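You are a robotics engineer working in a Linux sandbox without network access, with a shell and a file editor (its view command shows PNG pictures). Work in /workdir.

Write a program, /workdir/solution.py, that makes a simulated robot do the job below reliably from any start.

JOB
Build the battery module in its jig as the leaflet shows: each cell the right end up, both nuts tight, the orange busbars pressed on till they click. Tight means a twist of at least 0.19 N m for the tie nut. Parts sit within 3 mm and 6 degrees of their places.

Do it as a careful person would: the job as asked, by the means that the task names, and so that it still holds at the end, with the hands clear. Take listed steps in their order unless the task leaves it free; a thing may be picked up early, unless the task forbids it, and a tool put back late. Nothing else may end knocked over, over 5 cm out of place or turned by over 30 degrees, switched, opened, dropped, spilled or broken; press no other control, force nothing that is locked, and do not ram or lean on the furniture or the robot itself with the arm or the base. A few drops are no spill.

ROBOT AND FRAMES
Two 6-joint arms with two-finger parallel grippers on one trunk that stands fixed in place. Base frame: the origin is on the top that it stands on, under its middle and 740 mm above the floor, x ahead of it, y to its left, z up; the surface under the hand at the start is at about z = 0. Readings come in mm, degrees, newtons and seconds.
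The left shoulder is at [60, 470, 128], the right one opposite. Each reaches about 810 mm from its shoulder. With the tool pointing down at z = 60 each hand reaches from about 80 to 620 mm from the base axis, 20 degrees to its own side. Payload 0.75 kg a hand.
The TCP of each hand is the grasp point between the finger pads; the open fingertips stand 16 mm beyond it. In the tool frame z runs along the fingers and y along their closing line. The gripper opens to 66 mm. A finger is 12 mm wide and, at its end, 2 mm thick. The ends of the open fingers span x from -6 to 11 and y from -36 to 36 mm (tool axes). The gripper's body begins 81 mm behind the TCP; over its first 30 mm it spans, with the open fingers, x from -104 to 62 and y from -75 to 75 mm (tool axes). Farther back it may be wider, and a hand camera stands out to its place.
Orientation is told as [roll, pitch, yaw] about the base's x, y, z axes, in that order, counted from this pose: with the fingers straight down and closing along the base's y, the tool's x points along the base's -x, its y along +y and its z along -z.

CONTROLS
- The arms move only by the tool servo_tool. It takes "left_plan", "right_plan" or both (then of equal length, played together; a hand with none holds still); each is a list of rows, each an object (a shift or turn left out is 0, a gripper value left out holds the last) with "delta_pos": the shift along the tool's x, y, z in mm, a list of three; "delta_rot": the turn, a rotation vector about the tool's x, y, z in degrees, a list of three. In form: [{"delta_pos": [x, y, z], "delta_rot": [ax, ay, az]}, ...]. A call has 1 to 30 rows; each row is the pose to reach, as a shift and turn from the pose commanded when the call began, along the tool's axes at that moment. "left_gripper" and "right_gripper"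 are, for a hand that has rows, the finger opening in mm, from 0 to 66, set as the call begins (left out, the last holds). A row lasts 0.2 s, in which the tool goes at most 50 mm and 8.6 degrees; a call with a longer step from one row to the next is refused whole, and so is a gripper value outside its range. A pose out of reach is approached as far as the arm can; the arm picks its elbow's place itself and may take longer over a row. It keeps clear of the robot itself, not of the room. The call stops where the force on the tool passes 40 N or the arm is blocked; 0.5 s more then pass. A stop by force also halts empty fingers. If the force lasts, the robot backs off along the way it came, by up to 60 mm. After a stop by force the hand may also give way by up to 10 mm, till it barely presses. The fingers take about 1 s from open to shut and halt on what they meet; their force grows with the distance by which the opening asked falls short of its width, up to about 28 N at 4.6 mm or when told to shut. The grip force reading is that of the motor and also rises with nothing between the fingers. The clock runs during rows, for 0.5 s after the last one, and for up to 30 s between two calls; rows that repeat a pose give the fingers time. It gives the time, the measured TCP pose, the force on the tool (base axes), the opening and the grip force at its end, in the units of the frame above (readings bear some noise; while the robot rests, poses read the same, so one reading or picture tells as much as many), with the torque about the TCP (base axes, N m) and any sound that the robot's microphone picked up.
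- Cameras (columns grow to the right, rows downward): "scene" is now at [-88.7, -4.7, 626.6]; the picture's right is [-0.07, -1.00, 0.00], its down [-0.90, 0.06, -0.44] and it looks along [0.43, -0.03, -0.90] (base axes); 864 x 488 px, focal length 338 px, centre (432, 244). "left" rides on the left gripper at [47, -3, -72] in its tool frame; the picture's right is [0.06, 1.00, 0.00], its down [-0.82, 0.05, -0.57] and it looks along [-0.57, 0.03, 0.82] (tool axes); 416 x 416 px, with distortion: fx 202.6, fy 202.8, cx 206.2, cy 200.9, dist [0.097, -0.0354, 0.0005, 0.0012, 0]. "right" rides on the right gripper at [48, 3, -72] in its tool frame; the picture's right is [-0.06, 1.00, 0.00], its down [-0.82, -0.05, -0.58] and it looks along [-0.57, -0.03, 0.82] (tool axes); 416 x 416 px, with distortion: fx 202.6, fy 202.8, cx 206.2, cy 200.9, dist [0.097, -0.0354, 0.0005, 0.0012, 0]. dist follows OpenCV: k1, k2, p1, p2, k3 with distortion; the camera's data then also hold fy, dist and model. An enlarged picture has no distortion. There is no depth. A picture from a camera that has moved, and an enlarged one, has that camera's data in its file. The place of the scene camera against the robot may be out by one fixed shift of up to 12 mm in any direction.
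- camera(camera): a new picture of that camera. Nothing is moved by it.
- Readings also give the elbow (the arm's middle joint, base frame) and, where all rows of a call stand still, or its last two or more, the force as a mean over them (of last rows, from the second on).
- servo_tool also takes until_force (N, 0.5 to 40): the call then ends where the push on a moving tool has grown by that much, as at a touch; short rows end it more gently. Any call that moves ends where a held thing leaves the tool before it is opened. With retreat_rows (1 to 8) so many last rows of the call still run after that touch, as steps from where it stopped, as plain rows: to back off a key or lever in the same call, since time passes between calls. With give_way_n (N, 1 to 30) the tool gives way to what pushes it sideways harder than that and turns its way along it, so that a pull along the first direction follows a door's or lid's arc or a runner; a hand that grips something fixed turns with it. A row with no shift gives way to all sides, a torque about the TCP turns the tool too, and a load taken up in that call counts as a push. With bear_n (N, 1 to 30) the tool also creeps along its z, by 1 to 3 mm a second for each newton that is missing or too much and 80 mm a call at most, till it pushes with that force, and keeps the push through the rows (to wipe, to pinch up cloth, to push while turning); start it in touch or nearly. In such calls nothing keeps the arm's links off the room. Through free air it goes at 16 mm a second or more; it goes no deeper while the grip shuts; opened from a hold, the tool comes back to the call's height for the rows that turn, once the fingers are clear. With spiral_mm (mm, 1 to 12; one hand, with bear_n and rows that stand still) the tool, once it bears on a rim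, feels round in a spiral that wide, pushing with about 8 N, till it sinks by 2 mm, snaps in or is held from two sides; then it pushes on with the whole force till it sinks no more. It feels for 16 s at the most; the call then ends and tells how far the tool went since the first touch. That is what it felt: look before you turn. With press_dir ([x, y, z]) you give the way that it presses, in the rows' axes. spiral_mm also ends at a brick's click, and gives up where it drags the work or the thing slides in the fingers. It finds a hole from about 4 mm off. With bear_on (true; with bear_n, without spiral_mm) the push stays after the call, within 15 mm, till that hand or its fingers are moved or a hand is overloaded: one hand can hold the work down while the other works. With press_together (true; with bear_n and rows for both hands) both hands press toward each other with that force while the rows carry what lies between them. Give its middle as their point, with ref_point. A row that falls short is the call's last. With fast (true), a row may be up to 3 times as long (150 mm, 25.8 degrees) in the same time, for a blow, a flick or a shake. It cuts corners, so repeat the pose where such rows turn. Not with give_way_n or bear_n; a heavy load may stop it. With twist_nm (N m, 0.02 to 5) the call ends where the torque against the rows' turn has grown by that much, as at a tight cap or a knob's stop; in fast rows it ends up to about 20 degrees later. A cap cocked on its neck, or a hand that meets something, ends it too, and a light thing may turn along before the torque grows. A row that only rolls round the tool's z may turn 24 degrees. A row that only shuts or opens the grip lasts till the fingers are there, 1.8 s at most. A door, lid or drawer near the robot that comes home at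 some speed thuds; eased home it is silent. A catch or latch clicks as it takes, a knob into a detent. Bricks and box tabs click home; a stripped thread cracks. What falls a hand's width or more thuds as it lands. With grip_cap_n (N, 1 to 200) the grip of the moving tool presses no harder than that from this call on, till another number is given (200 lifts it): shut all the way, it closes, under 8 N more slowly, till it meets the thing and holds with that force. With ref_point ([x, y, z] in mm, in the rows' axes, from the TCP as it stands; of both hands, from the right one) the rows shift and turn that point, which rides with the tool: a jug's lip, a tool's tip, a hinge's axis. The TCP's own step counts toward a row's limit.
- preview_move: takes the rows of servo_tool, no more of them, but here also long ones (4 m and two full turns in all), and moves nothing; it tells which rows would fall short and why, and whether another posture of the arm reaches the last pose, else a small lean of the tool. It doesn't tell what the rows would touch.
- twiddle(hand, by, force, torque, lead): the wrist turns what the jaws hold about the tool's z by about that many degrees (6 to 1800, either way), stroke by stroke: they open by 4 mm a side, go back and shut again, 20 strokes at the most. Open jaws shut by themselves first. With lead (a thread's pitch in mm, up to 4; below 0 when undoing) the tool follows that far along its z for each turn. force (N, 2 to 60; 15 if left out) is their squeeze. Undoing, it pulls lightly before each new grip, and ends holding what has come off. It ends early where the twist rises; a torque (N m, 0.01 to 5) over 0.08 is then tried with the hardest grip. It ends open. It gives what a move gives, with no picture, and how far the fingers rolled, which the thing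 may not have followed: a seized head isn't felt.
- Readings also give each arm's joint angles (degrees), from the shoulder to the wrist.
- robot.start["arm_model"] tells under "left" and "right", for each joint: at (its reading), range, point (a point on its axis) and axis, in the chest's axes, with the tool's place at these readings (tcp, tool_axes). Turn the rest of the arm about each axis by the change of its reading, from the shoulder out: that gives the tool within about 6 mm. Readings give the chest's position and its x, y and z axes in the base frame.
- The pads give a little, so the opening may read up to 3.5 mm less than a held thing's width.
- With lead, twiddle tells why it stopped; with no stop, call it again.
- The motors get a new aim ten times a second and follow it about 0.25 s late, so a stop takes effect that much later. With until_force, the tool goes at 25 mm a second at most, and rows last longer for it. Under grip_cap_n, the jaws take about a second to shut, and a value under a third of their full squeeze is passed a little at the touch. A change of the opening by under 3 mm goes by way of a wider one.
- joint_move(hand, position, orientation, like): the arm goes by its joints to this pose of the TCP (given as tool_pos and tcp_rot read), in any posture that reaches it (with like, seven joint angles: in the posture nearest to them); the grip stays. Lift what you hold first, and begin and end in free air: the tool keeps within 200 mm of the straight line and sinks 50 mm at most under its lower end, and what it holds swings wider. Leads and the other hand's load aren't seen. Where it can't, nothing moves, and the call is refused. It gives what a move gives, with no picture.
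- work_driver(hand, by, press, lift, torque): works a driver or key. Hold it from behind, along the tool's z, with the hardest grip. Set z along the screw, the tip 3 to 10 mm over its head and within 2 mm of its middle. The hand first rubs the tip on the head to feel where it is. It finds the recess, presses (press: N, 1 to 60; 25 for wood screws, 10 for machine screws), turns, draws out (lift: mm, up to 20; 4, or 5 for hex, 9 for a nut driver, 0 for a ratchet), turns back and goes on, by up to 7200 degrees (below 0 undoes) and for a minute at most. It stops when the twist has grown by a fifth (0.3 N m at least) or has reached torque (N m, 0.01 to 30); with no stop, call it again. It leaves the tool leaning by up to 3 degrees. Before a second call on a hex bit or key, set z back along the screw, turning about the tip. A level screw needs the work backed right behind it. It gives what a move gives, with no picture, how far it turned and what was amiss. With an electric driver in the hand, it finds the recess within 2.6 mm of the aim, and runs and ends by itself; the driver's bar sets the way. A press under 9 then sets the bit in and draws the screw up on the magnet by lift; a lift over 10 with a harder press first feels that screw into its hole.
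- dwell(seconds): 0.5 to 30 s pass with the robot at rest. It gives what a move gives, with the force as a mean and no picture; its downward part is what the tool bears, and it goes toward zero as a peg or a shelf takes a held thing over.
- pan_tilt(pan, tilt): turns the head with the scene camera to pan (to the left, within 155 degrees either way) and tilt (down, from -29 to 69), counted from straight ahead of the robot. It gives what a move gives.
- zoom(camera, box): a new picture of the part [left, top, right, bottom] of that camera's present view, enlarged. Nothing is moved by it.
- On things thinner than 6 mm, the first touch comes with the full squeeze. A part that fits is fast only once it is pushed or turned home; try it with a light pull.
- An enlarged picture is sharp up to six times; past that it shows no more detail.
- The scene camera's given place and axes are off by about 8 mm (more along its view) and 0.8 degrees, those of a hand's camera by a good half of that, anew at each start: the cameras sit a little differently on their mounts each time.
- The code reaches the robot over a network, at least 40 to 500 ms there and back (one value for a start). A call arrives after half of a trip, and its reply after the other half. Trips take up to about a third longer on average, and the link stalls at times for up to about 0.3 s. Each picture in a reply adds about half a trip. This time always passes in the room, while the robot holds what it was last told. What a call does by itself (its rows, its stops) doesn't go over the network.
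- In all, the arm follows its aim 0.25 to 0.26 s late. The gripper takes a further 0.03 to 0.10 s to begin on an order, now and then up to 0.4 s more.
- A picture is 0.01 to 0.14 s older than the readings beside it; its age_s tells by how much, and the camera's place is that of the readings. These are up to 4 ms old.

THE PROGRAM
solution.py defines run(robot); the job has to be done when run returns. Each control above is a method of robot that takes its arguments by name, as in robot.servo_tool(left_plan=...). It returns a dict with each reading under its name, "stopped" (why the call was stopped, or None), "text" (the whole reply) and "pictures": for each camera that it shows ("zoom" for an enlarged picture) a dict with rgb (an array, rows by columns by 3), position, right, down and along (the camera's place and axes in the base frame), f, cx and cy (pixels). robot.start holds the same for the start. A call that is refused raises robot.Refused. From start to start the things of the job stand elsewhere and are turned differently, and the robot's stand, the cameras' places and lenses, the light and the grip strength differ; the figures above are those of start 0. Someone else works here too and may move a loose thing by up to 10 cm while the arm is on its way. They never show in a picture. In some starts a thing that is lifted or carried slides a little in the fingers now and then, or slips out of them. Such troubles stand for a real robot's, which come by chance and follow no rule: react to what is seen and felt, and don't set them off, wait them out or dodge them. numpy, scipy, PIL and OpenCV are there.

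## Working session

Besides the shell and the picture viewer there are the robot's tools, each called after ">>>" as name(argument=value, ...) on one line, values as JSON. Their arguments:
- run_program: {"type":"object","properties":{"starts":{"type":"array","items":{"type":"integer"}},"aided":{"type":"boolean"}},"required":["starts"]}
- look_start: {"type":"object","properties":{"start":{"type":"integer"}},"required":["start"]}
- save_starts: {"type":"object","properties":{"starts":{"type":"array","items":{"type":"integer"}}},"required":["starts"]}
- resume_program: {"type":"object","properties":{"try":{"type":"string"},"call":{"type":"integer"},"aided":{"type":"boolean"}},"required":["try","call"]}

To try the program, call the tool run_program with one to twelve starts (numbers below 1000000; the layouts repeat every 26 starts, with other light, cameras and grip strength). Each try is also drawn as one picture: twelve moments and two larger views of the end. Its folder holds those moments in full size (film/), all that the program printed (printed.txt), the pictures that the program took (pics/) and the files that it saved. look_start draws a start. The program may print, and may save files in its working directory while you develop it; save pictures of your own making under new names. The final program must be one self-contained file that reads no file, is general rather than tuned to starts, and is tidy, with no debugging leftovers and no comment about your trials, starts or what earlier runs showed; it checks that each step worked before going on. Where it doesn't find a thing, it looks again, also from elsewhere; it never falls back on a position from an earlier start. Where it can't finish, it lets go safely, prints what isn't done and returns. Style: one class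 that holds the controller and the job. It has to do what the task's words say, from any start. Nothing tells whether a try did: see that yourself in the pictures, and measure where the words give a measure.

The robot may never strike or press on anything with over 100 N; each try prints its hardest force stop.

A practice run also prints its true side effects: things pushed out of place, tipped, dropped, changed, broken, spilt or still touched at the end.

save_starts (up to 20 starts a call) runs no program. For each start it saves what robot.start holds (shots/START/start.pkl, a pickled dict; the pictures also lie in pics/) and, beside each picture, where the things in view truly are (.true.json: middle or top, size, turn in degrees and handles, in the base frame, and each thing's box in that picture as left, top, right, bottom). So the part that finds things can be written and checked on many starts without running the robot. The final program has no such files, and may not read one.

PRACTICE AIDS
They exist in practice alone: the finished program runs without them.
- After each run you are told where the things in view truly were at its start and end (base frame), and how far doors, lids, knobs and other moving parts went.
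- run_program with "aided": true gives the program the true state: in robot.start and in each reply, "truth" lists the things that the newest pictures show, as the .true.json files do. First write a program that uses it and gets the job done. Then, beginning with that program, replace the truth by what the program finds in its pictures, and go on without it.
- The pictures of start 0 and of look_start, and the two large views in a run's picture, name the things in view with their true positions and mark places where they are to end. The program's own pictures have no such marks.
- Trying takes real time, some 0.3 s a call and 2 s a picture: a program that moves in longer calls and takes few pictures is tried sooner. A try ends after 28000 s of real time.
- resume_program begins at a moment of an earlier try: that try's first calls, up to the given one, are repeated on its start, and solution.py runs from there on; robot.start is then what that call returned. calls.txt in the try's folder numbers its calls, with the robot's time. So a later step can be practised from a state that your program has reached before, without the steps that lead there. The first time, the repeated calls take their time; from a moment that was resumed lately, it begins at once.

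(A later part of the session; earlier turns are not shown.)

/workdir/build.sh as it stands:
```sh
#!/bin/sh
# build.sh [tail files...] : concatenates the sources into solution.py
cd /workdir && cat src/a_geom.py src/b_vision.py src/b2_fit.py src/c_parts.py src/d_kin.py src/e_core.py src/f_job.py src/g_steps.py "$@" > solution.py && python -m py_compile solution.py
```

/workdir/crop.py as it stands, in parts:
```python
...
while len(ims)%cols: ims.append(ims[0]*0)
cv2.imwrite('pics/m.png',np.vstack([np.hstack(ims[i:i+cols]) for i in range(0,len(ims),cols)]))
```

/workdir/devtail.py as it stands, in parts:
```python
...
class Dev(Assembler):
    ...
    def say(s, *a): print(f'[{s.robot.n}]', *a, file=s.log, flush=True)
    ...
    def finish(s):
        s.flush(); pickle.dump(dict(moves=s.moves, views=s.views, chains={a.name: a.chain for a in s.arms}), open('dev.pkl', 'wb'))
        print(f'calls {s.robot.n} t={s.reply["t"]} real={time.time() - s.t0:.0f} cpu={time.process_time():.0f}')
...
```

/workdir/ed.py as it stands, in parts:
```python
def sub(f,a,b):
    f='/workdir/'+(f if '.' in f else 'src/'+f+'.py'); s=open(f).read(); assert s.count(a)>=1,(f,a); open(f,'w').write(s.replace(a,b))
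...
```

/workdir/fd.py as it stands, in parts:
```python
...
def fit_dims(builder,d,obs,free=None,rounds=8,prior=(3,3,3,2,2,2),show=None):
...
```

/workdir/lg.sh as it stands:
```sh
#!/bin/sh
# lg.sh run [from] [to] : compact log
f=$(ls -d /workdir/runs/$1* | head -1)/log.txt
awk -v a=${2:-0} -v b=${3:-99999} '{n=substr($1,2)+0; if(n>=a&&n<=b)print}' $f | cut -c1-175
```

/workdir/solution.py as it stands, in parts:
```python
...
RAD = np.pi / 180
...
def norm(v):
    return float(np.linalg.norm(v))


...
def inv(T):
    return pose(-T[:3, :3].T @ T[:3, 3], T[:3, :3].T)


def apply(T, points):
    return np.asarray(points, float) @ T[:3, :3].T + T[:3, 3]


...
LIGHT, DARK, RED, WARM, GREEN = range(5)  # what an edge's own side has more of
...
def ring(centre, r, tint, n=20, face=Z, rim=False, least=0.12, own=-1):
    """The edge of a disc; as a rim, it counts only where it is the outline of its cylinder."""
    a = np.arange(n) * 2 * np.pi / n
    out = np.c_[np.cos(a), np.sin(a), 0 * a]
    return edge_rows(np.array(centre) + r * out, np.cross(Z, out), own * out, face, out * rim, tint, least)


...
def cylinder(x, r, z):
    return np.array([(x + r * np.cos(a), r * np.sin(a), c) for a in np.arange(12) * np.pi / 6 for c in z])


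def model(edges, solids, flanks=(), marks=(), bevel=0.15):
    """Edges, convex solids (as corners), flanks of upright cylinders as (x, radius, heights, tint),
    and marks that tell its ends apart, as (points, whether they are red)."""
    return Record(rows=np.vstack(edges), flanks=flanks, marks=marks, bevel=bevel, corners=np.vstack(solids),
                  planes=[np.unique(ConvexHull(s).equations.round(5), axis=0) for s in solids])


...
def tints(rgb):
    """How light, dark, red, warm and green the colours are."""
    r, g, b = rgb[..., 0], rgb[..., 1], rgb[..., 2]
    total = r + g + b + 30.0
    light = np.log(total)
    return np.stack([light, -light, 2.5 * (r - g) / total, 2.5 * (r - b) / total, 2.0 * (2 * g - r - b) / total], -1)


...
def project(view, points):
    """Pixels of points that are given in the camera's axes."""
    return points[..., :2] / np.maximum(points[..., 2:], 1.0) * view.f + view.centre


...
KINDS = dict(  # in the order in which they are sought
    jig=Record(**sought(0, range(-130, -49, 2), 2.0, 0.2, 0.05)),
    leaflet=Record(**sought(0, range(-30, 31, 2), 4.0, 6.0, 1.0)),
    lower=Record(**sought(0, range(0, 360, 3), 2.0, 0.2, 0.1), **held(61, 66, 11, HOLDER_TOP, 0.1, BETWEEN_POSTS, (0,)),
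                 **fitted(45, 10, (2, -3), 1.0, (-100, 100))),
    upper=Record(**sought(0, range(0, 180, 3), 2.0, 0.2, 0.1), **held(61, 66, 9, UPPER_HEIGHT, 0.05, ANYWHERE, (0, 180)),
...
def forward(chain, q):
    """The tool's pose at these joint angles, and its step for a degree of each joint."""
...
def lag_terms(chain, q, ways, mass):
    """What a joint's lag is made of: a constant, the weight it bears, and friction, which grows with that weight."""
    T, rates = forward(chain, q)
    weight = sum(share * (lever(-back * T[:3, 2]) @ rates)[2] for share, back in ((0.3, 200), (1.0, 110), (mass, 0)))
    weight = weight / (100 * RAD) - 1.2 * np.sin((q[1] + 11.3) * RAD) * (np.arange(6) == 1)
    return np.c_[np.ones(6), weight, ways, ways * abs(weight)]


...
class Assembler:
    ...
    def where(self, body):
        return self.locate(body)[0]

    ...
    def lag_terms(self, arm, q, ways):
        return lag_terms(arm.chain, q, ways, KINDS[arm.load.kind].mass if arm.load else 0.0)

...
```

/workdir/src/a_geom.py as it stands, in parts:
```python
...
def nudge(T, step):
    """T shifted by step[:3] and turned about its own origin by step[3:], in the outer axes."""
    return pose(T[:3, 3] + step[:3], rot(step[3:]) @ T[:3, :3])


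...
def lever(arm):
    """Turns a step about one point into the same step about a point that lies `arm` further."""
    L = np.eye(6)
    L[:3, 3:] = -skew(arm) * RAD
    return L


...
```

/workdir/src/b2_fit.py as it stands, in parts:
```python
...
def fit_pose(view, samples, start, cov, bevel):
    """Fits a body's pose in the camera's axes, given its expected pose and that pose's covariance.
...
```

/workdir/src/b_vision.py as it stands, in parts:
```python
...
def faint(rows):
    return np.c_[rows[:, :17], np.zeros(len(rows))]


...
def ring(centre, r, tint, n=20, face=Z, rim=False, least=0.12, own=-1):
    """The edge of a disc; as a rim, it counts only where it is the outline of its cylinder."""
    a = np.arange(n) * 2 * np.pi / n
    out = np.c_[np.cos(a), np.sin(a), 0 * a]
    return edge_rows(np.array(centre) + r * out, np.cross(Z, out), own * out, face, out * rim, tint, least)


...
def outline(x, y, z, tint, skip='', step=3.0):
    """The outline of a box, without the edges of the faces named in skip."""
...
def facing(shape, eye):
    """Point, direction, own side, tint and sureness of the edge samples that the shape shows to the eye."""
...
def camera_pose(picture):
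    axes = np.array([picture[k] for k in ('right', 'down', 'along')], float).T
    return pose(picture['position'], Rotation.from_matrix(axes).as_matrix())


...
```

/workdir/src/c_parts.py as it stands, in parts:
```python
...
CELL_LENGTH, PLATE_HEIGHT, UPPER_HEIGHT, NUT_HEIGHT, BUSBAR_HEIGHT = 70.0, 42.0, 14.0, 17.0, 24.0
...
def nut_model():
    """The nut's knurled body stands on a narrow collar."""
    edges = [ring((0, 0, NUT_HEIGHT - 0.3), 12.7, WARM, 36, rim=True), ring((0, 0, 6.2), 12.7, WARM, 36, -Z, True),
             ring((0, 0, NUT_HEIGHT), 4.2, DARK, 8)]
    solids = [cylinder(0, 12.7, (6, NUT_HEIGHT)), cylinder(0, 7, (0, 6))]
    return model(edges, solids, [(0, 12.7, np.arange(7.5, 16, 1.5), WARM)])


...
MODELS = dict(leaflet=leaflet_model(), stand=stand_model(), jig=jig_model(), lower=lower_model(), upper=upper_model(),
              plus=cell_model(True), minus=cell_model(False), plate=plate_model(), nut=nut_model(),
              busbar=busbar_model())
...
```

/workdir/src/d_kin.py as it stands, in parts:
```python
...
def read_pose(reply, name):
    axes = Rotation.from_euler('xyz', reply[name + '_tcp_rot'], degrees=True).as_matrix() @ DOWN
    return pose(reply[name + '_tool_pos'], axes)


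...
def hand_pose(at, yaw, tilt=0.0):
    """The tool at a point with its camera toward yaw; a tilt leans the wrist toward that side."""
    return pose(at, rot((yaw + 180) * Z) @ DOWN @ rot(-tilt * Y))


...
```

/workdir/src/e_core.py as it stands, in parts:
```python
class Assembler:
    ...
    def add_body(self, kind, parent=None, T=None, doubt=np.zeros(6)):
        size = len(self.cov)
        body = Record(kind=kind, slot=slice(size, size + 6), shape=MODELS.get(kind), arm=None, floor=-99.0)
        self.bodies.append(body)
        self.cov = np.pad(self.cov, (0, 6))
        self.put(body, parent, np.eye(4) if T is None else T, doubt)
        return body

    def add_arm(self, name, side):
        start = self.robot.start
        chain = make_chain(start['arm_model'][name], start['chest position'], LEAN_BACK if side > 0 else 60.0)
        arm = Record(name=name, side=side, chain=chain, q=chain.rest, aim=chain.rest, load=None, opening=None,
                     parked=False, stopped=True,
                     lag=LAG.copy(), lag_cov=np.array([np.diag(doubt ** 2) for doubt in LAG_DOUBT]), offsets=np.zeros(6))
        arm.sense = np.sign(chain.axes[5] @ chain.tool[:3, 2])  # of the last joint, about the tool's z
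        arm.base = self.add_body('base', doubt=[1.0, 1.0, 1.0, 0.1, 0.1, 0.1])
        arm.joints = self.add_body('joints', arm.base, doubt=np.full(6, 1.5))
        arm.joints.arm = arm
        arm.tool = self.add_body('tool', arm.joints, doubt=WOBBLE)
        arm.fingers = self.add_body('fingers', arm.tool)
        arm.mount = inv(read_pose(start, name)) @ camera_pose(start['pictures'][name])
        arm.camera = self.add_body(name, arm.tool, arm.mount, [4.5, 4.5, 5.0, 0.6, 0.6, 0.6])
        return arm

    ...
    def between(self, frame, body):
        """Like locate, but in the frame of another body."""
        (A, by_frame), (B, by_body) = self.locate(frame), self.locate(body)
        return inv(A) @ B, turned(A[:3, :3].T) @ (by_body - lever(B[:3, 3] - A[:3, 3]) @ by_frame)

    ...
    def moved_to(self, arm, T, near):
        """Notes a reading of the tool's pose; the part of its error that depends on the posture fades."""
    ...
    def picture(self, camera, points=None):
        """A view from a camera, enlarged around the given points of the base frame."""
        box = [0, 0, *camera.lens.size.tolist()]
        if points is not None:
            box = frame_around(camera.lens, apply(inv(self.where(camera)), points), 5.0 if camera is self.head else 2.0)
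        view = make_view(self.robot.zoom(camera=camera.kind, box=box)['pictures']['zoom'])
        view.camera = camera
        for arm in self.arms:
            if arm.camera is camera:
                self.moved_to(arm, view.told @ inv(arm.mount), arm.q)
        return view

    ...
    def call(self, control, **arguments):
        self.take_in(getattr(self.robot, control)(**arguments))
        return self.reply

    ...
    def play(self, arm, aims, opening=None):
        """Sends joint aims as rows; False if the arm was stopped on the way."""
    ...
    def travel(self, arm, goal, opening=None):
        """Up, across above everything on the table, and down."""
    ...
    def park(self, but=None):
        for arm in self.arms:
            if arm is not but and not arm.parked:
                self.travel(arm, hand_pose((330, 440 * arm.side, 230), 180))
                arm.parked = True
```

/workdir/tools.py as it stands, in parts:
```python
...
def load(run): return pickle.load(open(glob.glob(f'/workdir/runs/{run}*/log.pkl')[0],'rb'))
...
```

```bash
cd /workdir && cat > t28.py <<'E'
import pickle,glob,numpy as np,sys
from solution import *
rows={j:[] for j in range(6)}
for run in ('033_start6','033_start7','033_start9','029_start5','029_start4','029_start3'):
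  d=pickle.load(open(f'runs/{run}/dev.pkl','rb'))
  for k in ('left','right'):
    ms=[m for m in d['moves'] if m['arm']==k and m['free']]; c=d['chains'][k]
    T=np.array([lag_terms(c,m['q'],m['way'],KINDS[m['load']].mass if m['load'] else 0) for m in ms]); L=np.array([m['aim']-m['q'] for m in ms]); D=np.array([abs(m['goal']-m['start']) for m in ms]); W=np.array([m['way'] for m in ms])
    big=D.max(1)>15
    for j in range(6):
        ok=abs(W[:,j])>.99; x=np.linalg.lstsq(T[ok,j],L[ok,j],rcond=None)[0]; r=(L[:,j]-T[:,j]@x)
        rows[j]+=[(D[i,j],W[i,j],r[i],big[i],(T[i,j]@x-T[i,j,:2]@x[:2])) for i in np.where(ok)[0]]
for j in range(6):
    a=np.array(rows[j],float); print('joint',j,'mean friction',abs(a[:,4]).mean().round(2))
    for lo,hi,b in ((0,.3,0),(.3,.7,0),(.7,1.5,0),(1.5,4,0),(4,99,0),(0,999,1)):
        s=''
        for w in (-1,1):
            k=(a[:,0]>=lo)&(a[:,0]<hi)&(a[:,3]==b)&(np.sign(a[:,1])==w)
            s+=f'   way {w}: n={k.sum():3d} extra={(a[k,2]*w).mean() if k.any() else 0:5.2f} sd={a[k,2].std() if k.any() else 0:.2f}'
        print('  ',lo,hi,'big' if b else '',s)
E
python t28.py; cat > x4.py <<'E'
def run(robot):
    r=robot.zoom(camera='left',box=[0,0,416,416]); print(r.keys()); print(r['text'][:1500])
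    r=robot.dwell(seconds=0.5); print(r['text'][:400])
E
./build.sh devtail.py x4.py
```

```text
joint 0 mean friction 0.17
   0 0.3     way -1: n=203 extra=-0.01 sd=0.10   way 1: n=184 extra=-0.01 sd=0.11
   0.3 0.7     way -1: n= 73 extra= 0.02 sd=0.12   way 1: n= 25 extra= 0.04 sd=0.11
   0.7 1.5     way -1: n= 10 extra= 0.00 sd=0.13   way 1: n=  5 extra= 0.01 sd=0.16
   1.5 4     way -1: n=  1 extra= 0.11 sd=0.00   way 1: n=  0 extra= 0.00 sd=0.00
   4 99     way -1: n=  0 extra= 0.00 sd=0.00   way 1: n=  0 extra= 0.00 sd=0.00
   0 999 big    way -1: n=  5 extra= 0.02 sd=0.10   way 1: n=  2 extra=-0.02 sd=0.11
joint 1 mean friction 1.07
   0 0.3     way -1: n=205 extra= 0.01 sd=0.19   way 1: n=134 extra=-0.03 sd=0.17
   0.3 0.7     way -1: n= 96 extra= 0.11 sd=0.18   way 1: n= 80 extra= 0.11 sd=0.30
   0.7 1.5     way -1: n= 27 extra= 0.09 sd=0.25   way 1: n= 25 extra= 0.13 sd=0.23
   1.5 4     way -1: n=  2 extra= 0.28 sd=0.18   way 1: n= 99 extra= 0.04 sd=0.17
   4 99     way -1: n=  0 extra= 0.00 sd=0.00   way 1: n= 32 extra=-0.01 sd=0.15
   0 999 big    way -1: n= 47 extra=-0.33 sd=0.49   way 1: n=155 extra=-0.07 sd=0.27
joint 2 mean friction 0.38
   0 0.3     way -1: n=156 extra=-0.09 sd=0.24   way 1: n=196 extra=-0.06 sd=0.22
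   0.3 0.7     way -1: n=118 extra= 0.04 sd=0.32   way 1: n=122 extra= 0.08 sd=0.24
   0.7 1.5     way -1: n= 43 extra= 0.18 sd=0.47   way 1: n= 46 extra= 0.17 sd=0.46
   1.5 4     way -1: n=  6 extra= 0.14 sd=0.22   way 1: n= 26 extra=-0.12 sd=0.24
   4 99     way -1: n=  2 extra= 0.15 sd=0.28   way 1: n=116 extra= 0.02 sd=0.29
   0 999 big    way -1: n=  2 extra= 0.14 sd=0.10   way 1: n=204 extra=-0.02 sd=0.40
joint 3 mean friction 0.15
   0 0.3     way -1: n=205 extra=-0.02 sd=0.15   way 1: n=251 extra= 0.00 sd=0.14
   0.3 0.7     way -1: n= 81 extra= 0.04 sd=0.18   way 1: n= 88 extra= 0.04 sd=0.20
   0.7 1.5     way -1: n= 19 extra= 0.09 sd=0.19   way 1: n= 31 extra= 0.01 sd=0.15
   1.5 4     way -1: n=  7 extra=-0.07 sd=0.17   way 1: n= 12 extra= 0.11 sd=0.11
   4 99     way -1: n=  2 extra= 0.11 sd=0.28   way 1: n=  0 extra= 0.00 sd=0.00
   0 999 big    way -1: n= 28 extra=-0.03 sd=0.30   way 1: n=124 extra=-0.05 sd=0.14
joint 4 mean friction 0.23
   0 0.3     way -1: n=167 extra=-0.06 sd=0.19   way 1: n=139 extra=-0.05 sd=0.20
   0.3 0.7     way -1: n=125 extra= 0.05 sd=0.26   way 1: n=119 extra= 0.04 sd=0.25
   0.7 1.5     way -1: n= 44 extra= 0.07 sd=0.30   way 1: n= 30 extra= 0.07 sd=0.26
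   1.5 4     way -1: n=  6 extra= 0.26 sd=0.39   way 1: n=  3 extra= 0.23 sd=0.13
   4 99     way -1: n=138 extra= 0.00 sd=0.22   way 1: n=  2 extra=-0.06 sd=0.14
   0 999 big    way -1: n=204 extra=-0.01 sd=0.31   way 1: n=  3 extra=-0.08 sd=0.08
joint 5 mean friction 0.19
   0 0.3     way -1: n=223 extra=-0.02 sd=0.19   way 1: n=210 extra=-0.00 sd=0.19
   0.3 0.7     way -1: n=121 extra= 0.06 sd=0.27   way 1: n= 89 extra= 0.03 sd=0.22
   0.7 1.5     way -1: n= 46 extra= 0.14 sd=0.41   way 1: n= 39 extra= 0.04 sd=0.22
   1.5 4     way -1: n= 24 extra=-0.08 sd=0.19   way 1: n= 13 extra=-0.07 sd=0.30
   4 99     way -1: n=  3 extra= 0.37 sd=0.33   way 1: n=  3 extra= 0.10 sd=0.22
   0 999 big    way -1: n=143 extra=-0.06 sd=0.20   way 1: n= 39 extra=-0.09 sd=0.31
```

>>> run_program(starts=[6])

```text
start 6: the program ran to its end; ended at 1 s after 2 calls; force stops 0; side effects: none; picture: runs/034_start6/film.png
truly, at the start (base frame, mm): lower cell holder middle [89.0, -309.0, 47.0], turned 150.0 degrees; cooling plate middle [146.0, 197.0, 21.0], turned 67.0 degrees; upper cell holder middle [352.0, -341.0, 7.0], turned -97.0 degrees; module cell middle [331.0, 261.0, 39.0], turned -75.0 degrees; module cell middle [275.0, 292.0, 39.0], turned -28.0 degrees; module cell middle [297.0, 207.0, 39.0], turned 19.0 degrees; module cell middle [364.0, 315.0, 39.0], turned 66.0 degrees; module cell middle [397.0, 188.0, 39.0], turned 113.0 degrees; module cell middle [308.0, 164.0, 39.0], turned 160.0 degrees; module cell middle [353.0, 176.0, 39.0], turned -153.0 degrees; module cell middle [286.0, 250.0, 39.0], turned -106.0 degrees; module cell middle [342.0, 219.0, 39.0], turned -59.0 degrees; module cell middle [375.0, 273.0, 39.0], turned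 -12.0 degrees; module cell middle [319.0, 304.0, 39.0], turned 35.0 degrees; module cell middle [386.0, 230.0, 39.0], turned 82.0 degrees; insulated busbar middle [410.0, 40.0, 17.0], turned -96.0 degrees
truly, at the end (base frame, mm): lower cell holder middle [89.0, -309.0, 47.0], turned 150.0 degrees; cooling plate middle [146.0, 197.0, 21.0], turned 67.0 degrees; upper cell holder middle [352.0, -341.0, 7.0], turned -97.0 degrees; module cell middle [331.0, 261.0, 39.0], turned -75.0 degrees; module cell middle [275.0, 292.0, 39.0], turned -28.0 degrees; module cell middle [297.0, 207.0, 39.0], turned 19.0 degrees; module cell middle [364.0, 315.0, 39.0], turned 66.0 degrees; module cell middle [397.0, 188.0, 39.0], turned 113.0 degrees; module cell middle [308.0, 164.0, 39.0], turned 160.0 degrees; module cell middle [353.0, 176.0, 39.0], turned -153.0 degrees; module cell middle [286.0, 250.0, 39.0], turned -106.0 degrees; module cell middle [342.0, 219.0, 39.0], turned -59.0 degrees; module cell middle [375.0, 273.0, 39.0], turned -12.0 degrees; module cell middle [319.0, 304.0, 39.0], turned 35.0 degrees; module cell middle [386.0, 230.0, 39.0], turned 82.0 degrees; insulated busbar middle [410.0, 40.0, 17.0], turned -96.0 degrees
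dict_keys(['stopped', 'text', '1.06 times; it has an f, cx and cy of its own', 'pictures'])
1.06 times; it has an f, cx and cy of its own
t: 1.3
left_tool_pos: [333.7, 253.4, 257.5]
left_tcp_rot: [0.3, 0.3, 0.0]
left_force: [-0.9, 0.1, -0.7]
left_mean force: [-0.17, 0.07, -0.29]
left_moment: [0.05, 0.05, 0.03]
left_grip_width: 66.2
left_grasp_force: 0.1
left_joint angles: [38.4, -1.5, 0.0, 86.1, -0.1, 95.8, 38.3]
left_elbow: [101.3, 435.5, 427.6]
right_tool_pos: [350.7, -53.1, 234.2]
right_tcp_rot: [-0.7, 0.4, 0.0]
right_force: [3.0
```

```bash
cd /workdir && cat > t29.py <<'E'
import pickle,glob,numpy as np,sys,cv2
from solution import *
out=[]
for f in sorted(glob.glob('runs/0[23]*/dev.pkl')):
    try: d=pickle.load(open(f,'rb'))
    except Exception as e: continue
    last=-99; k=0
    for v in d['views']:
        ms=[m for m in v['matches'] if m['kind']=='nut' and m.get('parent')=='tool']
        if ms and v['cam']!='scene':
            fresh=ms[0]['id']!=last or v['n']>lastn+25; last=ms[0]['id']; lastn=v['n']
            out.append(dict(run=f.split('/')[1],n=v['n'],fresh=fresh,im=v['im'],f=v['f'],centre=v['centre'],m=ms[0],camT=v.get('camT'),opening=v['opening'][v['cam']]))
pickle.dump(out,open('nuts.pkl','wb'))
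print(len(out),[(o['run'],o['n']) for o in out if o['fresh']])
ims=[];seen={}
for o in out:
    if o['fresh'] and seen.get(o['run'],0)<2:
        seen[o['run']]=seen.get(o['run'],0)+1
        im=cv2.imdecode(o['im'],1); c=project(Record(f=o['f'],centre=o['centre']),apply(o['m']['T'],[0,0,11.])); S=280; k=S/170
        im=cv2.warpAffine(im,np.array([[k,0,S/2-k*c[0]],[0,k,S/2-k*c[1]]]),(S,S),flags=cv2.INTER_CUBIC); cv2.putText(im,o['run'][:3]+o['run'][9:]+' %d'%o['n'],(3,14),0,.5,(0,255,255),1); ims.append(im)
ims=ims[-15:]
while len(ims)%5: ims.append(ims[0]*0)
cv2.imwrite('pics/m.png',np.vstack([np.hstack(ims[i:i+5]) for i in range(0,len(ims),5)]))
E
python t29.py
```

```text
142 [('023_start1', 408), ('026_start1', 408), ('026_start1', 519), ('028_start1', 519), ('029_start3', 395), ('029_start3', 506), ('029_start3', 592), ('029_start4', 465), ('029_start4', 573), ('029_start5', 449), ('029_start5', 564), ('033_start6', 543), ('033_start6', 585), ('033_start6', 678), ('033_start6', 772), ('033_start7', 677), ('033_start7', 792), ('033_start7', 908), ('033_start7', 973), ('033_start9', 521), ('033_start9', 636)]
```

View /workdir/pics/m.png

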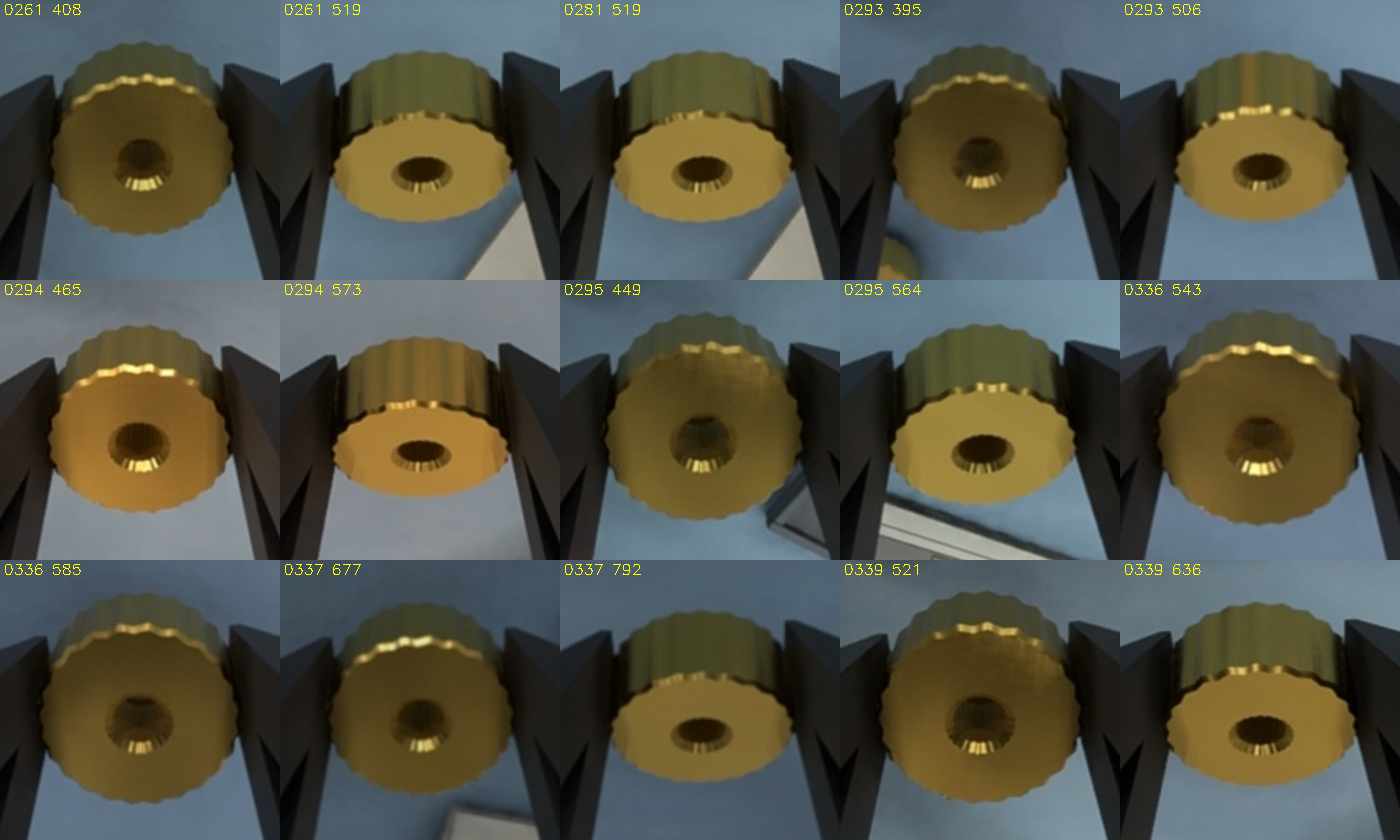

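```bash
cd /workdir && cat lib.py | head -30; cat > t30.py <<'E'
import pickle,glob,numpy as np,sys,cv2
import solution as S
from solution import *
import fd
for k in dir(S):
    if not k.startswith('__'): setattr(fd,k,getattr(S,k))
def mk(o):
    rgb=cv2.imdecode(o['im'],1)[:,:,::-1].astype(np.float32); return Record(rgb=rgb,tints=tints(rgb),size=np.array(rgb.shape[1::-1]),f=o['f'],centre=o['centre'])
N=[o for o in pickle.load(open('nuts.pkl','rb')) if o['fresh'] and o['camT'] is not None and o['m']['found']]
def builder(d):
    near=ring((0,0,d['nz']),d['nr'],LIGHT,36)
    near[:,9:12]=-near[:,6:9]; near[:,16]=0.2
    return model([ring((0,0,d['tz']),d['r'],WARM,36,rim=True),ring((0,0,d['bz']),d['r'],WARM,36,-Z,True),near,ring((0,0,d['hz']),d['hr'],DARK,12)],
      [cylinder(0,12.,(6,16)),cylinder(0,7,(0,6))],[(0,d['r'],np.arange(7.5,16,1.5),WARM)])
if __name__=='__main__':
  for name,sel in (('vertical',lambda a:a<45),('tilted',lambda a:a>45)):
    obs=[]
    for o in N:
        E=o['m']['expected']; c=apply(E,[0,0,11.]); ang=np.degrees(np.arccos(-E[:3,2]@c/norm(c)))
        if sel(ang):
            right=inv(E)[:3,0]
            obs.append((mk(o),E,lambda P,p,right=right:abs(P@right)<11.3,np.diag(1/np.array([2,2,1.,.3,.3,.3])**2)))
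    print(name,len(obs))
    d,_=fd.fit_dims(builder,dict(r=12.7,tz=16.7,bz=6.2,nr=12.7,nz=16.2,hr=3.2,hz=16),obs,['r','bz','nz','hr','hz'],10)
E
python t30.py
```

```text
import pickle,json,time,sys,glob
for f in ('a_geom','b_vision','b2_fit','c_parts','d_kin'): exec(open(f'/workdir/src/{f}.py').read())
np.set_printoptions(precision=2,suppress=True,linewidth=170)
def rundir(run): return sorted(glob.glob(f'/workdir/runs/{run}*'))[0]
def dev(run): return pickle.load(open(rundir(run)+'/dev.pkl','rb'))
def toview(c):
    rgb=cv2.imdecode(c['im'],1)[:,:,::-1]; T=c['told']
    return make_view(dict(rgb=rgb,f=c['f'],cx=c['centre'][0]+.5,cy=c['centre'][1]+.5,position=T[:3,3],right=T[:3,0],down=T[:3,1],along=T[:3,2]))
def montage(ims,cols,fn='/workdir/pics/m.png'):
    h=max(i.shape[0] for i in ims); w=max(i.shape[1] for i in ims); rows=(len(ims)+cols-1)//cols
    m=np.zeros((rows*h,cols*w,3),np.uint8)
    for k,i in enumerate(ims): m[k//cols*h:k//cols*h+i.shape[0],k%cols*w:k%cols*w+i.shape[1]]=i
    cv2.imwrite(fn,m)
def draw(v,items,sc=1.5,label=''):
    im=cv2.resize(np.clip(v.rgb[:,:,::-1],0,255).astype(np.uint8),None,fx=sc,fy=sc,interpolation=cv2.INTER_CUBIC)
    for uv,col in items:
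        for u in uv:
            if np.all(np.abs(u)<5000): cv2.circle(im,tuple(int(round(a)) for a in ((u+0.5)*sc-0.5)*16),14,col,-1,cv2.LINE_AA,4)
    cv2.putText(im,label,(3,13),0,0.45,(0,255,255),1)
    return im
vertical 11
{'r': (12.69, 0.06), 'bz': (5.72, 0.25), 'nz': (16.27, 0.16), 'hr': (3.31, 0.02), 'hz': (16.22, 0.09)} share [0.82 0.96 1.  ] 11
tilted 10
{'r': (12.58, 0.07), 'bz': (5.54, 0.14), 'nz': (17.54, 0.09), 'hr': (3.27, 0.02), 'hz': (16.07, 0.06)} share [0.9  0.93 0.98] 10
```

```bash
cd /workdir && cat > t31.py <<'E'
from t30 import *
A=[o for o in pickle.load(open('nuts.pkl','rb')) if o['camT'] is not None]
def new(near=True,r=12.7):
    e=ring((0,0,16.3),r,LIGHT,36); e[:,9:12]=-e[:,6:9]; e[:,16]=0.2
    return model([ring((0,0,16.7),r,WARM,36,rim=True),ring((0,0,5.7),r,WARM,36,-Z,True),ring((0,0,16.15),3.3,DARK,12)]+[faint(e)]*near,
      [cylinder(0,12.7,(6,17)),cylinder(0,7,(0,6))],[(0,r,np.arange(7.5,16,1.5),WARM)])
Ms=[MODELS['nut'],new(False),new(True)]; res=[]
for o in A:
    if o['fresh']: E0=o['m']['expected']; k=0; R=o['camT'][:3,:3]
    k+=1
    c=apply(E0,[0,0,11.]); ang=np.degrees(np.arccos(-E0[:3,2]@c/norm(c)))
    if k>3 or ang>45 or o['run']<'026': continue
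    v=mk(o); line=[]
    right=inv(E0)[:3,0]; back=np.cross(Z,right)
    for M in Ms:
        sm=facing(M,inv(E0)[:3,3]); ok=abs(sm[0]@right)<11.3; sm=[c[ok] for c in sm]
        L=lever(E0[:3,3]-c); cov=L@np.diag(np.square([3,.5,3,6,1,1.]))@L.T+np.eye(6)*.01
        cov=L@np.diag(np.square([1,3,3,6,.5,.5]))@L.T
        f=fit_pose(v,sm,E0,cov,.15); T=inv(E0)@nudge(E0,f.step); cc=apply(T,[0,0,11.])-11*Z
        line+=[cc@back,cc[2],np.degrees(T[:3,2]@back),f.share]
    res.append(line); print(o['run'],o['n'],np.array(line).reshape(3,4).round(2).tolist())
res=np.array(res); print(res.mean(0).reshape(3,4)); print(res.std(0).reshape(3,4))
E
python t31.py
```

```text
026_start1 408 [[1.17, 1.08, -3.08, 0.94], [0.36, -0.4, 1.46, 1.0], [0.38, -0.28, 0.15, 1.0]]
026_start1 410 [[0.6, 0.1, -1.6, 0.97], [0.49, 0.11, -2.12, 1.0], [0.41, -0.14, 0.1, 1.0]]
026_start1 412 [[0.68, 0.15, -1.67, 0.88], [0.42, -0.15, -0.59, 1.0], [0.41, -0.21, -0.03, 1.0]]
029_start3 395 [[0.41, 1.38, -3.7, 0.94], [-0.2, 0.17, -0.06, 1.0], [-0.21, 0.15, 0.36, 1.0]]
029_start3 397 [[-0.09, 0.26, -1.6, 0.84], [-0.21, 0.24, -1.59, 0.92], [-0.22, 0.15, -0.42, 0.92]]
029_start3 399 [[-0.32, -0.17, -1.27, 0.81], [-0.25, -0.04, 0.56, 0.92], [-0.28, -0.04, -0.19, 0.88]]
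029_start3 592 [[0.91, 0.82, -0.06, 0.91], [0.04, -0.59, 1.48, 1.0], [0.04, -0.53, 0.45, 1.0]]
029_start3 594 [[1.07, 1.08, 0.1, 0.91], [0.17, -0.18, -0.59, 1.0], [0.17, -0.27, 0.43, 1.0]]
029_start3 596 [[1.0, 0.96, -0.37, 0.84], [0.09, -0.42, 0.61, 0.92], [0.11, -0.38, 0.53, 0.96]]
029_start4 465 [[0.96, 1.36, -2.22, 0.94], [0.36, 0.63, -0.93, 1.0], [0.29, 0.5, -0.33, 1.0]]
029_start4 467 [[1.19, 1.62, -2.68, 0.91], [0.36, 0.61, -1.06, 1.0], [0.29, 0.47, -0.42, 1.0]]
029_start4 469 [[0.88, 1.28, -2.27, 0.94], [0.43, 0.82, -2.21, 0.96], [0.2, 0.4, -0.34, 0.96]]
029_start5 449 [[0.27, 1.46, -3.82, 0.94], [-0.22, 0.32, 0.79, 1.0], [-0.23, 0.33, 0.22, 1.0]]
029_start5 451 [[0.19, 1.29, -3.11, 0.91], [-5.71, -4.67, -13.79, 0.92], [-0.22, 0.4, 0.01, 0.92]]
029_start5 453 [[0.2, 1.1, -3.44, 0.88], [-0.13, 0.34, 0.17, 0.88], [-0.09, 0.99, -6.25, 0.87]]
033_start6 543 [[0.76, 1.28, -3.8, 0.94], [0.21, 0.2, -0.1, 1.0], [0.24, 0.22, -0.06, 1.0]]
033_start6 545 [[1.3, 2.13, -3.44, 0.82], [0.27, 0.27, -0.18, 0.88], [0.24, 0.23, 0.02, 0.88]]
033_start6 548 [[0.89, 1.56, -3.96, 0.85], [0.26, 0.41, -1.57, 0.88], [0.27, 0.33, -0.14, 0.88]]
033_start6 585 [[0.88, 1.23, -2.82, 0.97], [0.55, 0.54, 0.79, 1.0], [0.54, 0.57, 0.19, 1.0]]
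033_start6 608 [[0.29, -1.41, 0.11, 0.88], [-0.48, -2.68, -0.65, 0.96], [-0.47, -2.71, 0.09, 0.96]]
033_start6 611 [[-0.02, -1.71, -1.72, 0.82], [-0.78, -2.94, -2.36, 0.88], [-0.77, -3.04, -0.62, 0.88]]
033_start6 772 [[1.07, 1.09, -3.81, 0.94], [0.58, 0.17, -1.39, 1.0], [0.59, 0.1, 0.1, 1.0]]
033_start6 775 [[-3.06, -1.08, 15.73, 0.55], [-4.29, -2.17, 1.19, 0.49], [0.51, -0.19, -0.07, 0.92]]
033_start6 777 [[1.6, 1.89, -3.31, 0.85], [0.35, -0.32, -2.68, 0.88], [0.35, -0.53, 0.16, 0.92]]
033_start7 677 [[0.21, 0.2, -3.12, 0.94], [-0.38, -0.71, -0.71, 1.0], [-0.4, -0.8, 0.1, 1.0]]
033_start7 679 [[0.27, 0.31, -2.26, 0.91], [-0.23, -0.47, -0.08, 0.92], [-0.22, -0.46, 0.06, 0.92]]
033_start7 682 [[0.37, 0.38, -1.9, 0.91], [-0.23, -0.6, 0.95, 1.0], [-0.22, -0.53, -0.1, 1.0]]
033_start9 521 [[0.64, 2.15, -2.89, 0.94], [0.23, 1.34, 0.12, 1.0], [0.24, 1.36, -0.06, 1.0]]
033_start9 523 [[0.34, 1.59, -0.8, 1.0], [-6.18, -4.65, -11.79, 0.88], [0.19, 1.72, -3.49, 0.96]]
033_start9 525 [[0.44, 1.58, -1.54, 0.97], [-6.47, -5.47, -8.99, 0.88], [0.31, 1.63, -2.56, 0.92]]
[[ 0.5   0.83 -1.68  0.89]
 [-0.69 -0.68 -1.51  0.94]
 [ 0.08 -0.02 -0.4   0.96]]
[[0.8  0.95 3.45 0.08]
 [2.   1.7  3.57 0.1 ]
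 [0.33 0.98 1.35 0.05]]
```

```bash
cd /workdir && cat > t27.py <<'E'
import pickle,glob,numpy as np,sys
from solution import *
d=pickle.load(open('runs/033_start6/dev.pkl','rb')); c=d['chains']['left']; prev=None
for m in d['moves']:
    if 262<=m['n']<=290:
        J=forward(c,m['q'])[1]; tau=(J[:3].T@m['force'][:3])/RAD/1000+J[3:].T@m['force'][3:]
        print(m['n'],'daim',(m['aim']-prev['aim'])[[1,2,4]] if prev else '','dq',(m['q']-prev['q'])[[1,2,4]] if prev else '','lag',(m['aim']-m['q'])[[1,2,4]],'tau',tau[[1,2,4]],'way',m['way'][[1,2,4]].round(1)); prev=m
E
python t27.py
```

```text
262 daim  dq  lag [-3.16  0.19 -0.59] tau [-0.96 -4.   -3.5 ] way [-1.  1. -1.]
264 daim [  2.8   11.16 -11.16] dq [ -0.57  12.32 -11.87] lag [ 0.21 -0.97  0.13] tau [-1.7  -1.35 -0.32] way [ 1.  1. -1.]
266 daim [ 0.11 -0.92  0.54] dq [ 0.62 -1.01  0.72] lag [-0.3  -0.88 -0.05] tau [1.12 3.42 2.42] way [ 1. -1.  1.]
267 daim [ 0.44  2.19 -2.31] dq [-0.02  1.77 -2.52] lag [ 0.16 -0.46  0.15] tau [-2.29 -2.51 -1.19] way [ 1.  1. -1.]
269 daim [-3.92 -0.79  0.98] dq [-0.71 -0.39  1.14] lag [-3.05 -0.86 -0.01] tau [ 2.69  1.37 -0.06] way [-1. -1.  1.]
270 daim [ 3.55 -1.49  1.4 ] dq [ 0.27 -0.1   0.32] lag [ 0.23 -2.24  1.08] tau [1.44 3.9  2.66] way [ 1. -1.  1.]
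272 daim [ 0.14 -0.33  0.46] dq [ 0.51 -1.23  1.09] lag [-0.14 -1.34  0.45] tau [1.6  3.75 2.51] way [ 1. -1.  1.]
273 daim [ 0.46  2.11 -2.2 ] dq [-0.03  1.08 -1.71] lag [ 0.35 -0.31 -0.04] tau [-5.72 -3.85 -0.72] way [ 1.  1. -1.]
275 daim [-3.95 -0.76  0.82] dq [-1.14  0.31  0.23] lag [-2.47 -1.38  0.55] tau [ 2.55 -0.06 -1.23] way [-1. -1.  1.]
276 daim [ 2.7   0.91 -1.5 ] dq [ 0.31  0.44 -1.03] lag [-0.07 -0.92  0.08] tau [0.62 2.34 1.64] way [ 1.   0.1 -1. ]
278 daim [-3.37  1.89 -1.58] dq [-0.26  0.85 -0.78] lag [-3.18  0.12 -0.72] tau [ 0.98 -2.67 -2.54] way [-1.  1. -1.]
279 daim [ 3.05  1.4  -1.83] dq [-0.05  1.46 -2.61] lag [-0.09  0.06  0.06] tau [-4.14 -3.96 -1.59] way [ 1.  1. -1.]
281 daim [-3.65 -1.26  1.  ] dq [-0.82 -0.29  0.92] lag [-2.92 -0.91  0.13] tau [ 2.46  1.06 -0.19] way [-1. -1.  1.]
282 daim [-0.73  2.61 -1.76] dq [-0.66  1.74 -1.14] lag [-2.99 -0.04 -0.48] tau [ 0.24 -3.15 -2.5 ] way [-1.  1. -1.]
284 daim [ 2.69 -0.99  0.7 ] dq [ 0.09 -0.27  0.19] lag [-0.39 -0.76  0.02] tau [1.73 3.84 2.34] way [ 1. -1.  1.]
285 daim [-1.31  0.86 -0.21] dq [0.03 0.16 0.09] lag [-1.72 -0.06 -0.28] tau [-1.1  -2.53 -1.62] way [0.  1.  0.2]
286 daim [ 1.8   1.27 -2.06] dq [-0.    1.08 -2.3 ] lag [ 0.08  0.13 -0.05] tau [-7.15 -5.24 -1.41] way [ 1.  1. -1.]
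288 daim [-3.73 -1.01  0.75] dq [-0.64 -0.11  0.75] lag [-3.02 -0.77 -0.05] tau [ 2.4  -0.13 -0.97] way [-1. -1.  1.]
289 daim [-0.12  1.61 -1.55] dq [-0.35  1.05 -1.16] lag [-2.8  -0.21 -0.44] tau [ 0.29 -3.1  -2.42] way [-1.  1. -1.]
```

```bash
cd /workdir && python - <<'E'
from ed import *
sub('src/e_core.py','''        view.camera = camera
        for arm in self.arms:
            if arm.camera is camera:
                self.moved_to(arm, view.told @ inv(arm.mount), arm.q)
''','''        view.camera = camera
''')
sub('src/e_core.py','''        arm.mount = inv(read_pose(start, name)) @ camera_pose(start['pictures'][name])
        arm.camera = self.add_body(name, arm.tool, arm.mount, [4.5, 4.5, 5.0, 0.6, 0.6, 0.6])''','''        mount = inv(read_pose(start, name)) @ camera_pose(start['pictures'][name])
        arm.camera = self.add_body(name, arm.tool, mount, [4.5, 4.5, 5.0, 0.6, 0.6, 0.6])''')
sub('src/b_vision.py','''    """The edge of a disc; as a rim, it counts only where it is the outline of its cylinder."""
    a = np.arange(n) * 2 * np.pi / n
    out = np.c_[np.cos(a), np.sin(a), 0 * a]
''','''    """The edge of a disc, or with no face that of a flank; as a rim, it counts only where it is an outline."""
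    a = np.arange(n) * 2 * np.pi / n
    out = np.c_[np.cos(a), np.sin(a), 0 * a]
    face = out if face is None else face
''')
between('src/c_parts.py','''    edges = [ring((0, 0, NUT_HEIGHT - 0.3), 12.7''','''    solids = [cylinder(0, 12.7, (6''','''    edges = [ring((0, 0, 16.7), 12.7, WARM, 36, rim=True), ring((0, 0, 5.7), 12.7, WARM, 36, -Z, True),
             ring((0, 0, 16.15), 3.3, DARK, 12), faint(ring((0, 0, 16.3), 12.7, LIGHT, 36, None, least=0.2))]
''')
E
sed -n '/^def nut_model/,/^def busbar/p' src/c_parts.py; cat ed.py
cat > x4.py <<'E'
def run(robot):
    s = Dev(robot); arm = s.arms[0]
    s.travel(arm, hand_pose((248, -100, 200), 108, 20)); s.park(but=arm)
    e = np.eye(6)
    def step(d, tag=''):
        before = arm.q; aim = arm.aim + d
        s.play(arm, [aim, aim]); a = (arm.aim - arm.q).copy(); dq = arm.q - before
        s.call('dwell', seconds=2)
        s.say(tag, 'daim', d[[1,2,4]], 'dq', dq[[1,2,4]], 'lag', a[[1,2,4]], 'later', (arm.aim - arm.q - a)[[1,2,4]], 'F', s.reply['left_force'])
    step(0*e[0])
    for k in range(2):
        step(4*e[1]); step(-4*e[1])
    for k in range(4): step(-0.5*e[2]+0.5*e[4])
    step(4*e[1]-1.5*e[2]+1.4*e[4]); step(0*e[0]); step(-0.3*e[2]+0.3*e[4]); step(-4*e[1])
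    for k in range(4): step(0.5*e[2]-0.5*e[4])
    step(3*e[1]+11*e[2]-11*e[4]); step(0*e[0]); step(0.3*e[2]-0.3*e[4]); step(0.3*e[1]); step(0.3*e[1]); step(0.3*e[1])
    for k in range(4): step(0.25*e[1]-0.5*e[2]+0.25*e[4])
    step(-4*e[1]-1*e[2]+1*e[4]); step(3.55*e[1]-1.5*e[2]+1.4*e[4]); step(0.14*e[1]-.33*e[2]+.46*e[4])
    s.finish()
E
./build.sh devtail.py x4.py
```

```text
def nut_model():
    """The nut's knurled body stands on a narrow collar."""
    edges = [ring((0, 0, 16.7), 12.7, WARM, 36, rim=True), ring((0, 0, 5.7), 12.7, WARM, 36, -Z, True),
             ring((0, 0, 16.15), 3.3, DARK, 12), faint(ring((0, 0, 16.3), 12.7, LIGHT, 36, None, least=0.2))]
    solids = [cylinder(0, 12.7, (6, NUT_HEIGHT)), cylinder(0, 7, (0, 6))]
    return model(edges, solids, [(0, 12.7, np.arange(7.5, 16, 1.5), WARM)])


def busbar_model():
def sub(f,a,b):
    f='/workdir/'+(f if '.' in f else 'src/'+f+'.py'); s=open(f).read(); assert s.count(a)>=1,(f,a); open(f,'w').write(s.replace(a,b))
def between(f,a,b,new):
    f='/workdir/'+(f if '.' in f else 'src/'+f+'.py'); s=open(f).read(); i=s.index(a); j=s.index(b,i) if b else len(s); open(f,'w').write(s[:i]+new+s[j:])
```

>>> run_program(starts=[6])

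```text
start 6: the program crashed; ended at 4 s after 2 calls; force stops 0; side effects: none; picture: runs/035_start6/film.png
truly, at the start (base frame, mm): lower cell holder middle [89.0, -309.0, 47.0], turned 150.0 degrees; cooling plate middle [146.0, 197.0, 21.0], turned 67.0 degrees; upper cell holder middle [352.0, -341.0, 7.0], turned -97.0 degrees; module cell middle [331.0, 261.0, 39.0], turned -75.0 degrees; module cell middle [275.0, 292.0, 39.0], turned -28.0 degrees; module cell middle [297.0, 207.0, 39.0], turned 19.0 degrees; module cell middle [364.0, 315.0, 39.0], turned 66.0 degrees; module cell middle [397.0, 188.0, 39.0], turned 113.0 degrees; module cell middle [308.0, 164.0, 39.0], turned 160.0 degrees; module cell middle [353.0, 176.0, 39.0], turned -153.0 degrees; module cell middle [286.0, 250.0, 39.0], turned -106.0 degrees; module cell middle [342.0, 219.0, 39.0], turned -59.0 degrees; module cell middle [375.0, 273.0, 39.0], turned -12.0 degrees; module cell middle [319.0, 304.0, 39.0], turned 35.0 degrees; module cell middle [386.0, 230.0, 39.0], turned 82.0 degrees; insulated busbar middle [410.0, 40.0, 17.0], turned -96.0 degrees
truly, at the end (base frame, mm): lower cell holder middle [89.0, -309.0, 47.0], turned 150.0 degrees; cooling plate middle [146.0, 197.0, 21.0], turned 67.0 degrees; upper cell holder middle [352.0, -341.0, 7.0], turned -97.0 degrees; module cell middle [331.0, 261.0, 39.0], turned -75.0 degrees; module cell middle [275.0, 292.0, 39.0], turned -28.0 degrees; module cell middle [297.0, 207.0, 39.0], turned 19.0 degrees; module cell middle [364.0, 315.0, 39.0], turned 66.0 degrees; module cell middle [397.0, 188.0, 39.0], turned 113.0 degrees; module cell middle [308.0, 164.0, 39.0], turned 160.0 degrees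; module cell middle [353.0, 176.0, 39.0], turned -153.0 degrees; module cell middle [286.0, 250.0, 39.0], turned -106.0 degrees; module cell middle [342.0, 219.0, 39.0], turned -59.0 degrees; module cell middle [375.0, 273.0, 39.0], turned -12.0 degrees; module cell middle [319.0, 304.0, 39.0], turned 35.0 degrees; module cell middle [386.0, 230.0, 39.0], turned 82.0 degrees; insulated busbar middle [410.0, 40.0, 17.0], turned -96.0 degrees
Traceback (most recent call last):
  File "solution.py", line 1507, in run
    s.travel(arm, hand_pose((248, -100, 200), 108, 20)); s.park(but=arm)
    ~~~~~~~~^^^^^^^^^^^^^^^^^^^^^^^^^^^^^^^^^^^^^^^^^^^
  File "solution.py", line 978, in travel
    self.follow(arm, up + swing(chain, up[-1], over, points) + straight(chain, over, inner, 20.0), opening)
    ~~~~~~~~~~~^^^^^^^^^^^^^^^^^^^^^^^^^^^^^^^^^^^^^^^^^^^^^^^^^^^^^^^^^^^^^^^^^^^^^^^^^^^^^^^^^^^^^^^^^^^^
  File "solution.py", line 940, in follow
    raise RuntimeError(f'the {arm.name} arm did not get where it was sent')
RuntimeError: the left arm did not get where it was sent
```

```bash
cd /workdir && ./lg.sh 035
```

```text
[2] l move to [329.   39.4 226.8] err=[ 81.   139.4   26.8    5.96   7.71  29.05] F=[-5.6, 9.5, -4.9] g=66.2 
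```

```bash
cd /workdir && sed -i 's/s.travel(arm, hand_pose((248, -100, 200), 108, 20)); s.park(but=arm)/s.park(); s.travel(arm, hand_pose((248, -100, 200), 108, 20))/' x4.py && ./build.sh devtail.py x4.py
```

```text
(no output)
```

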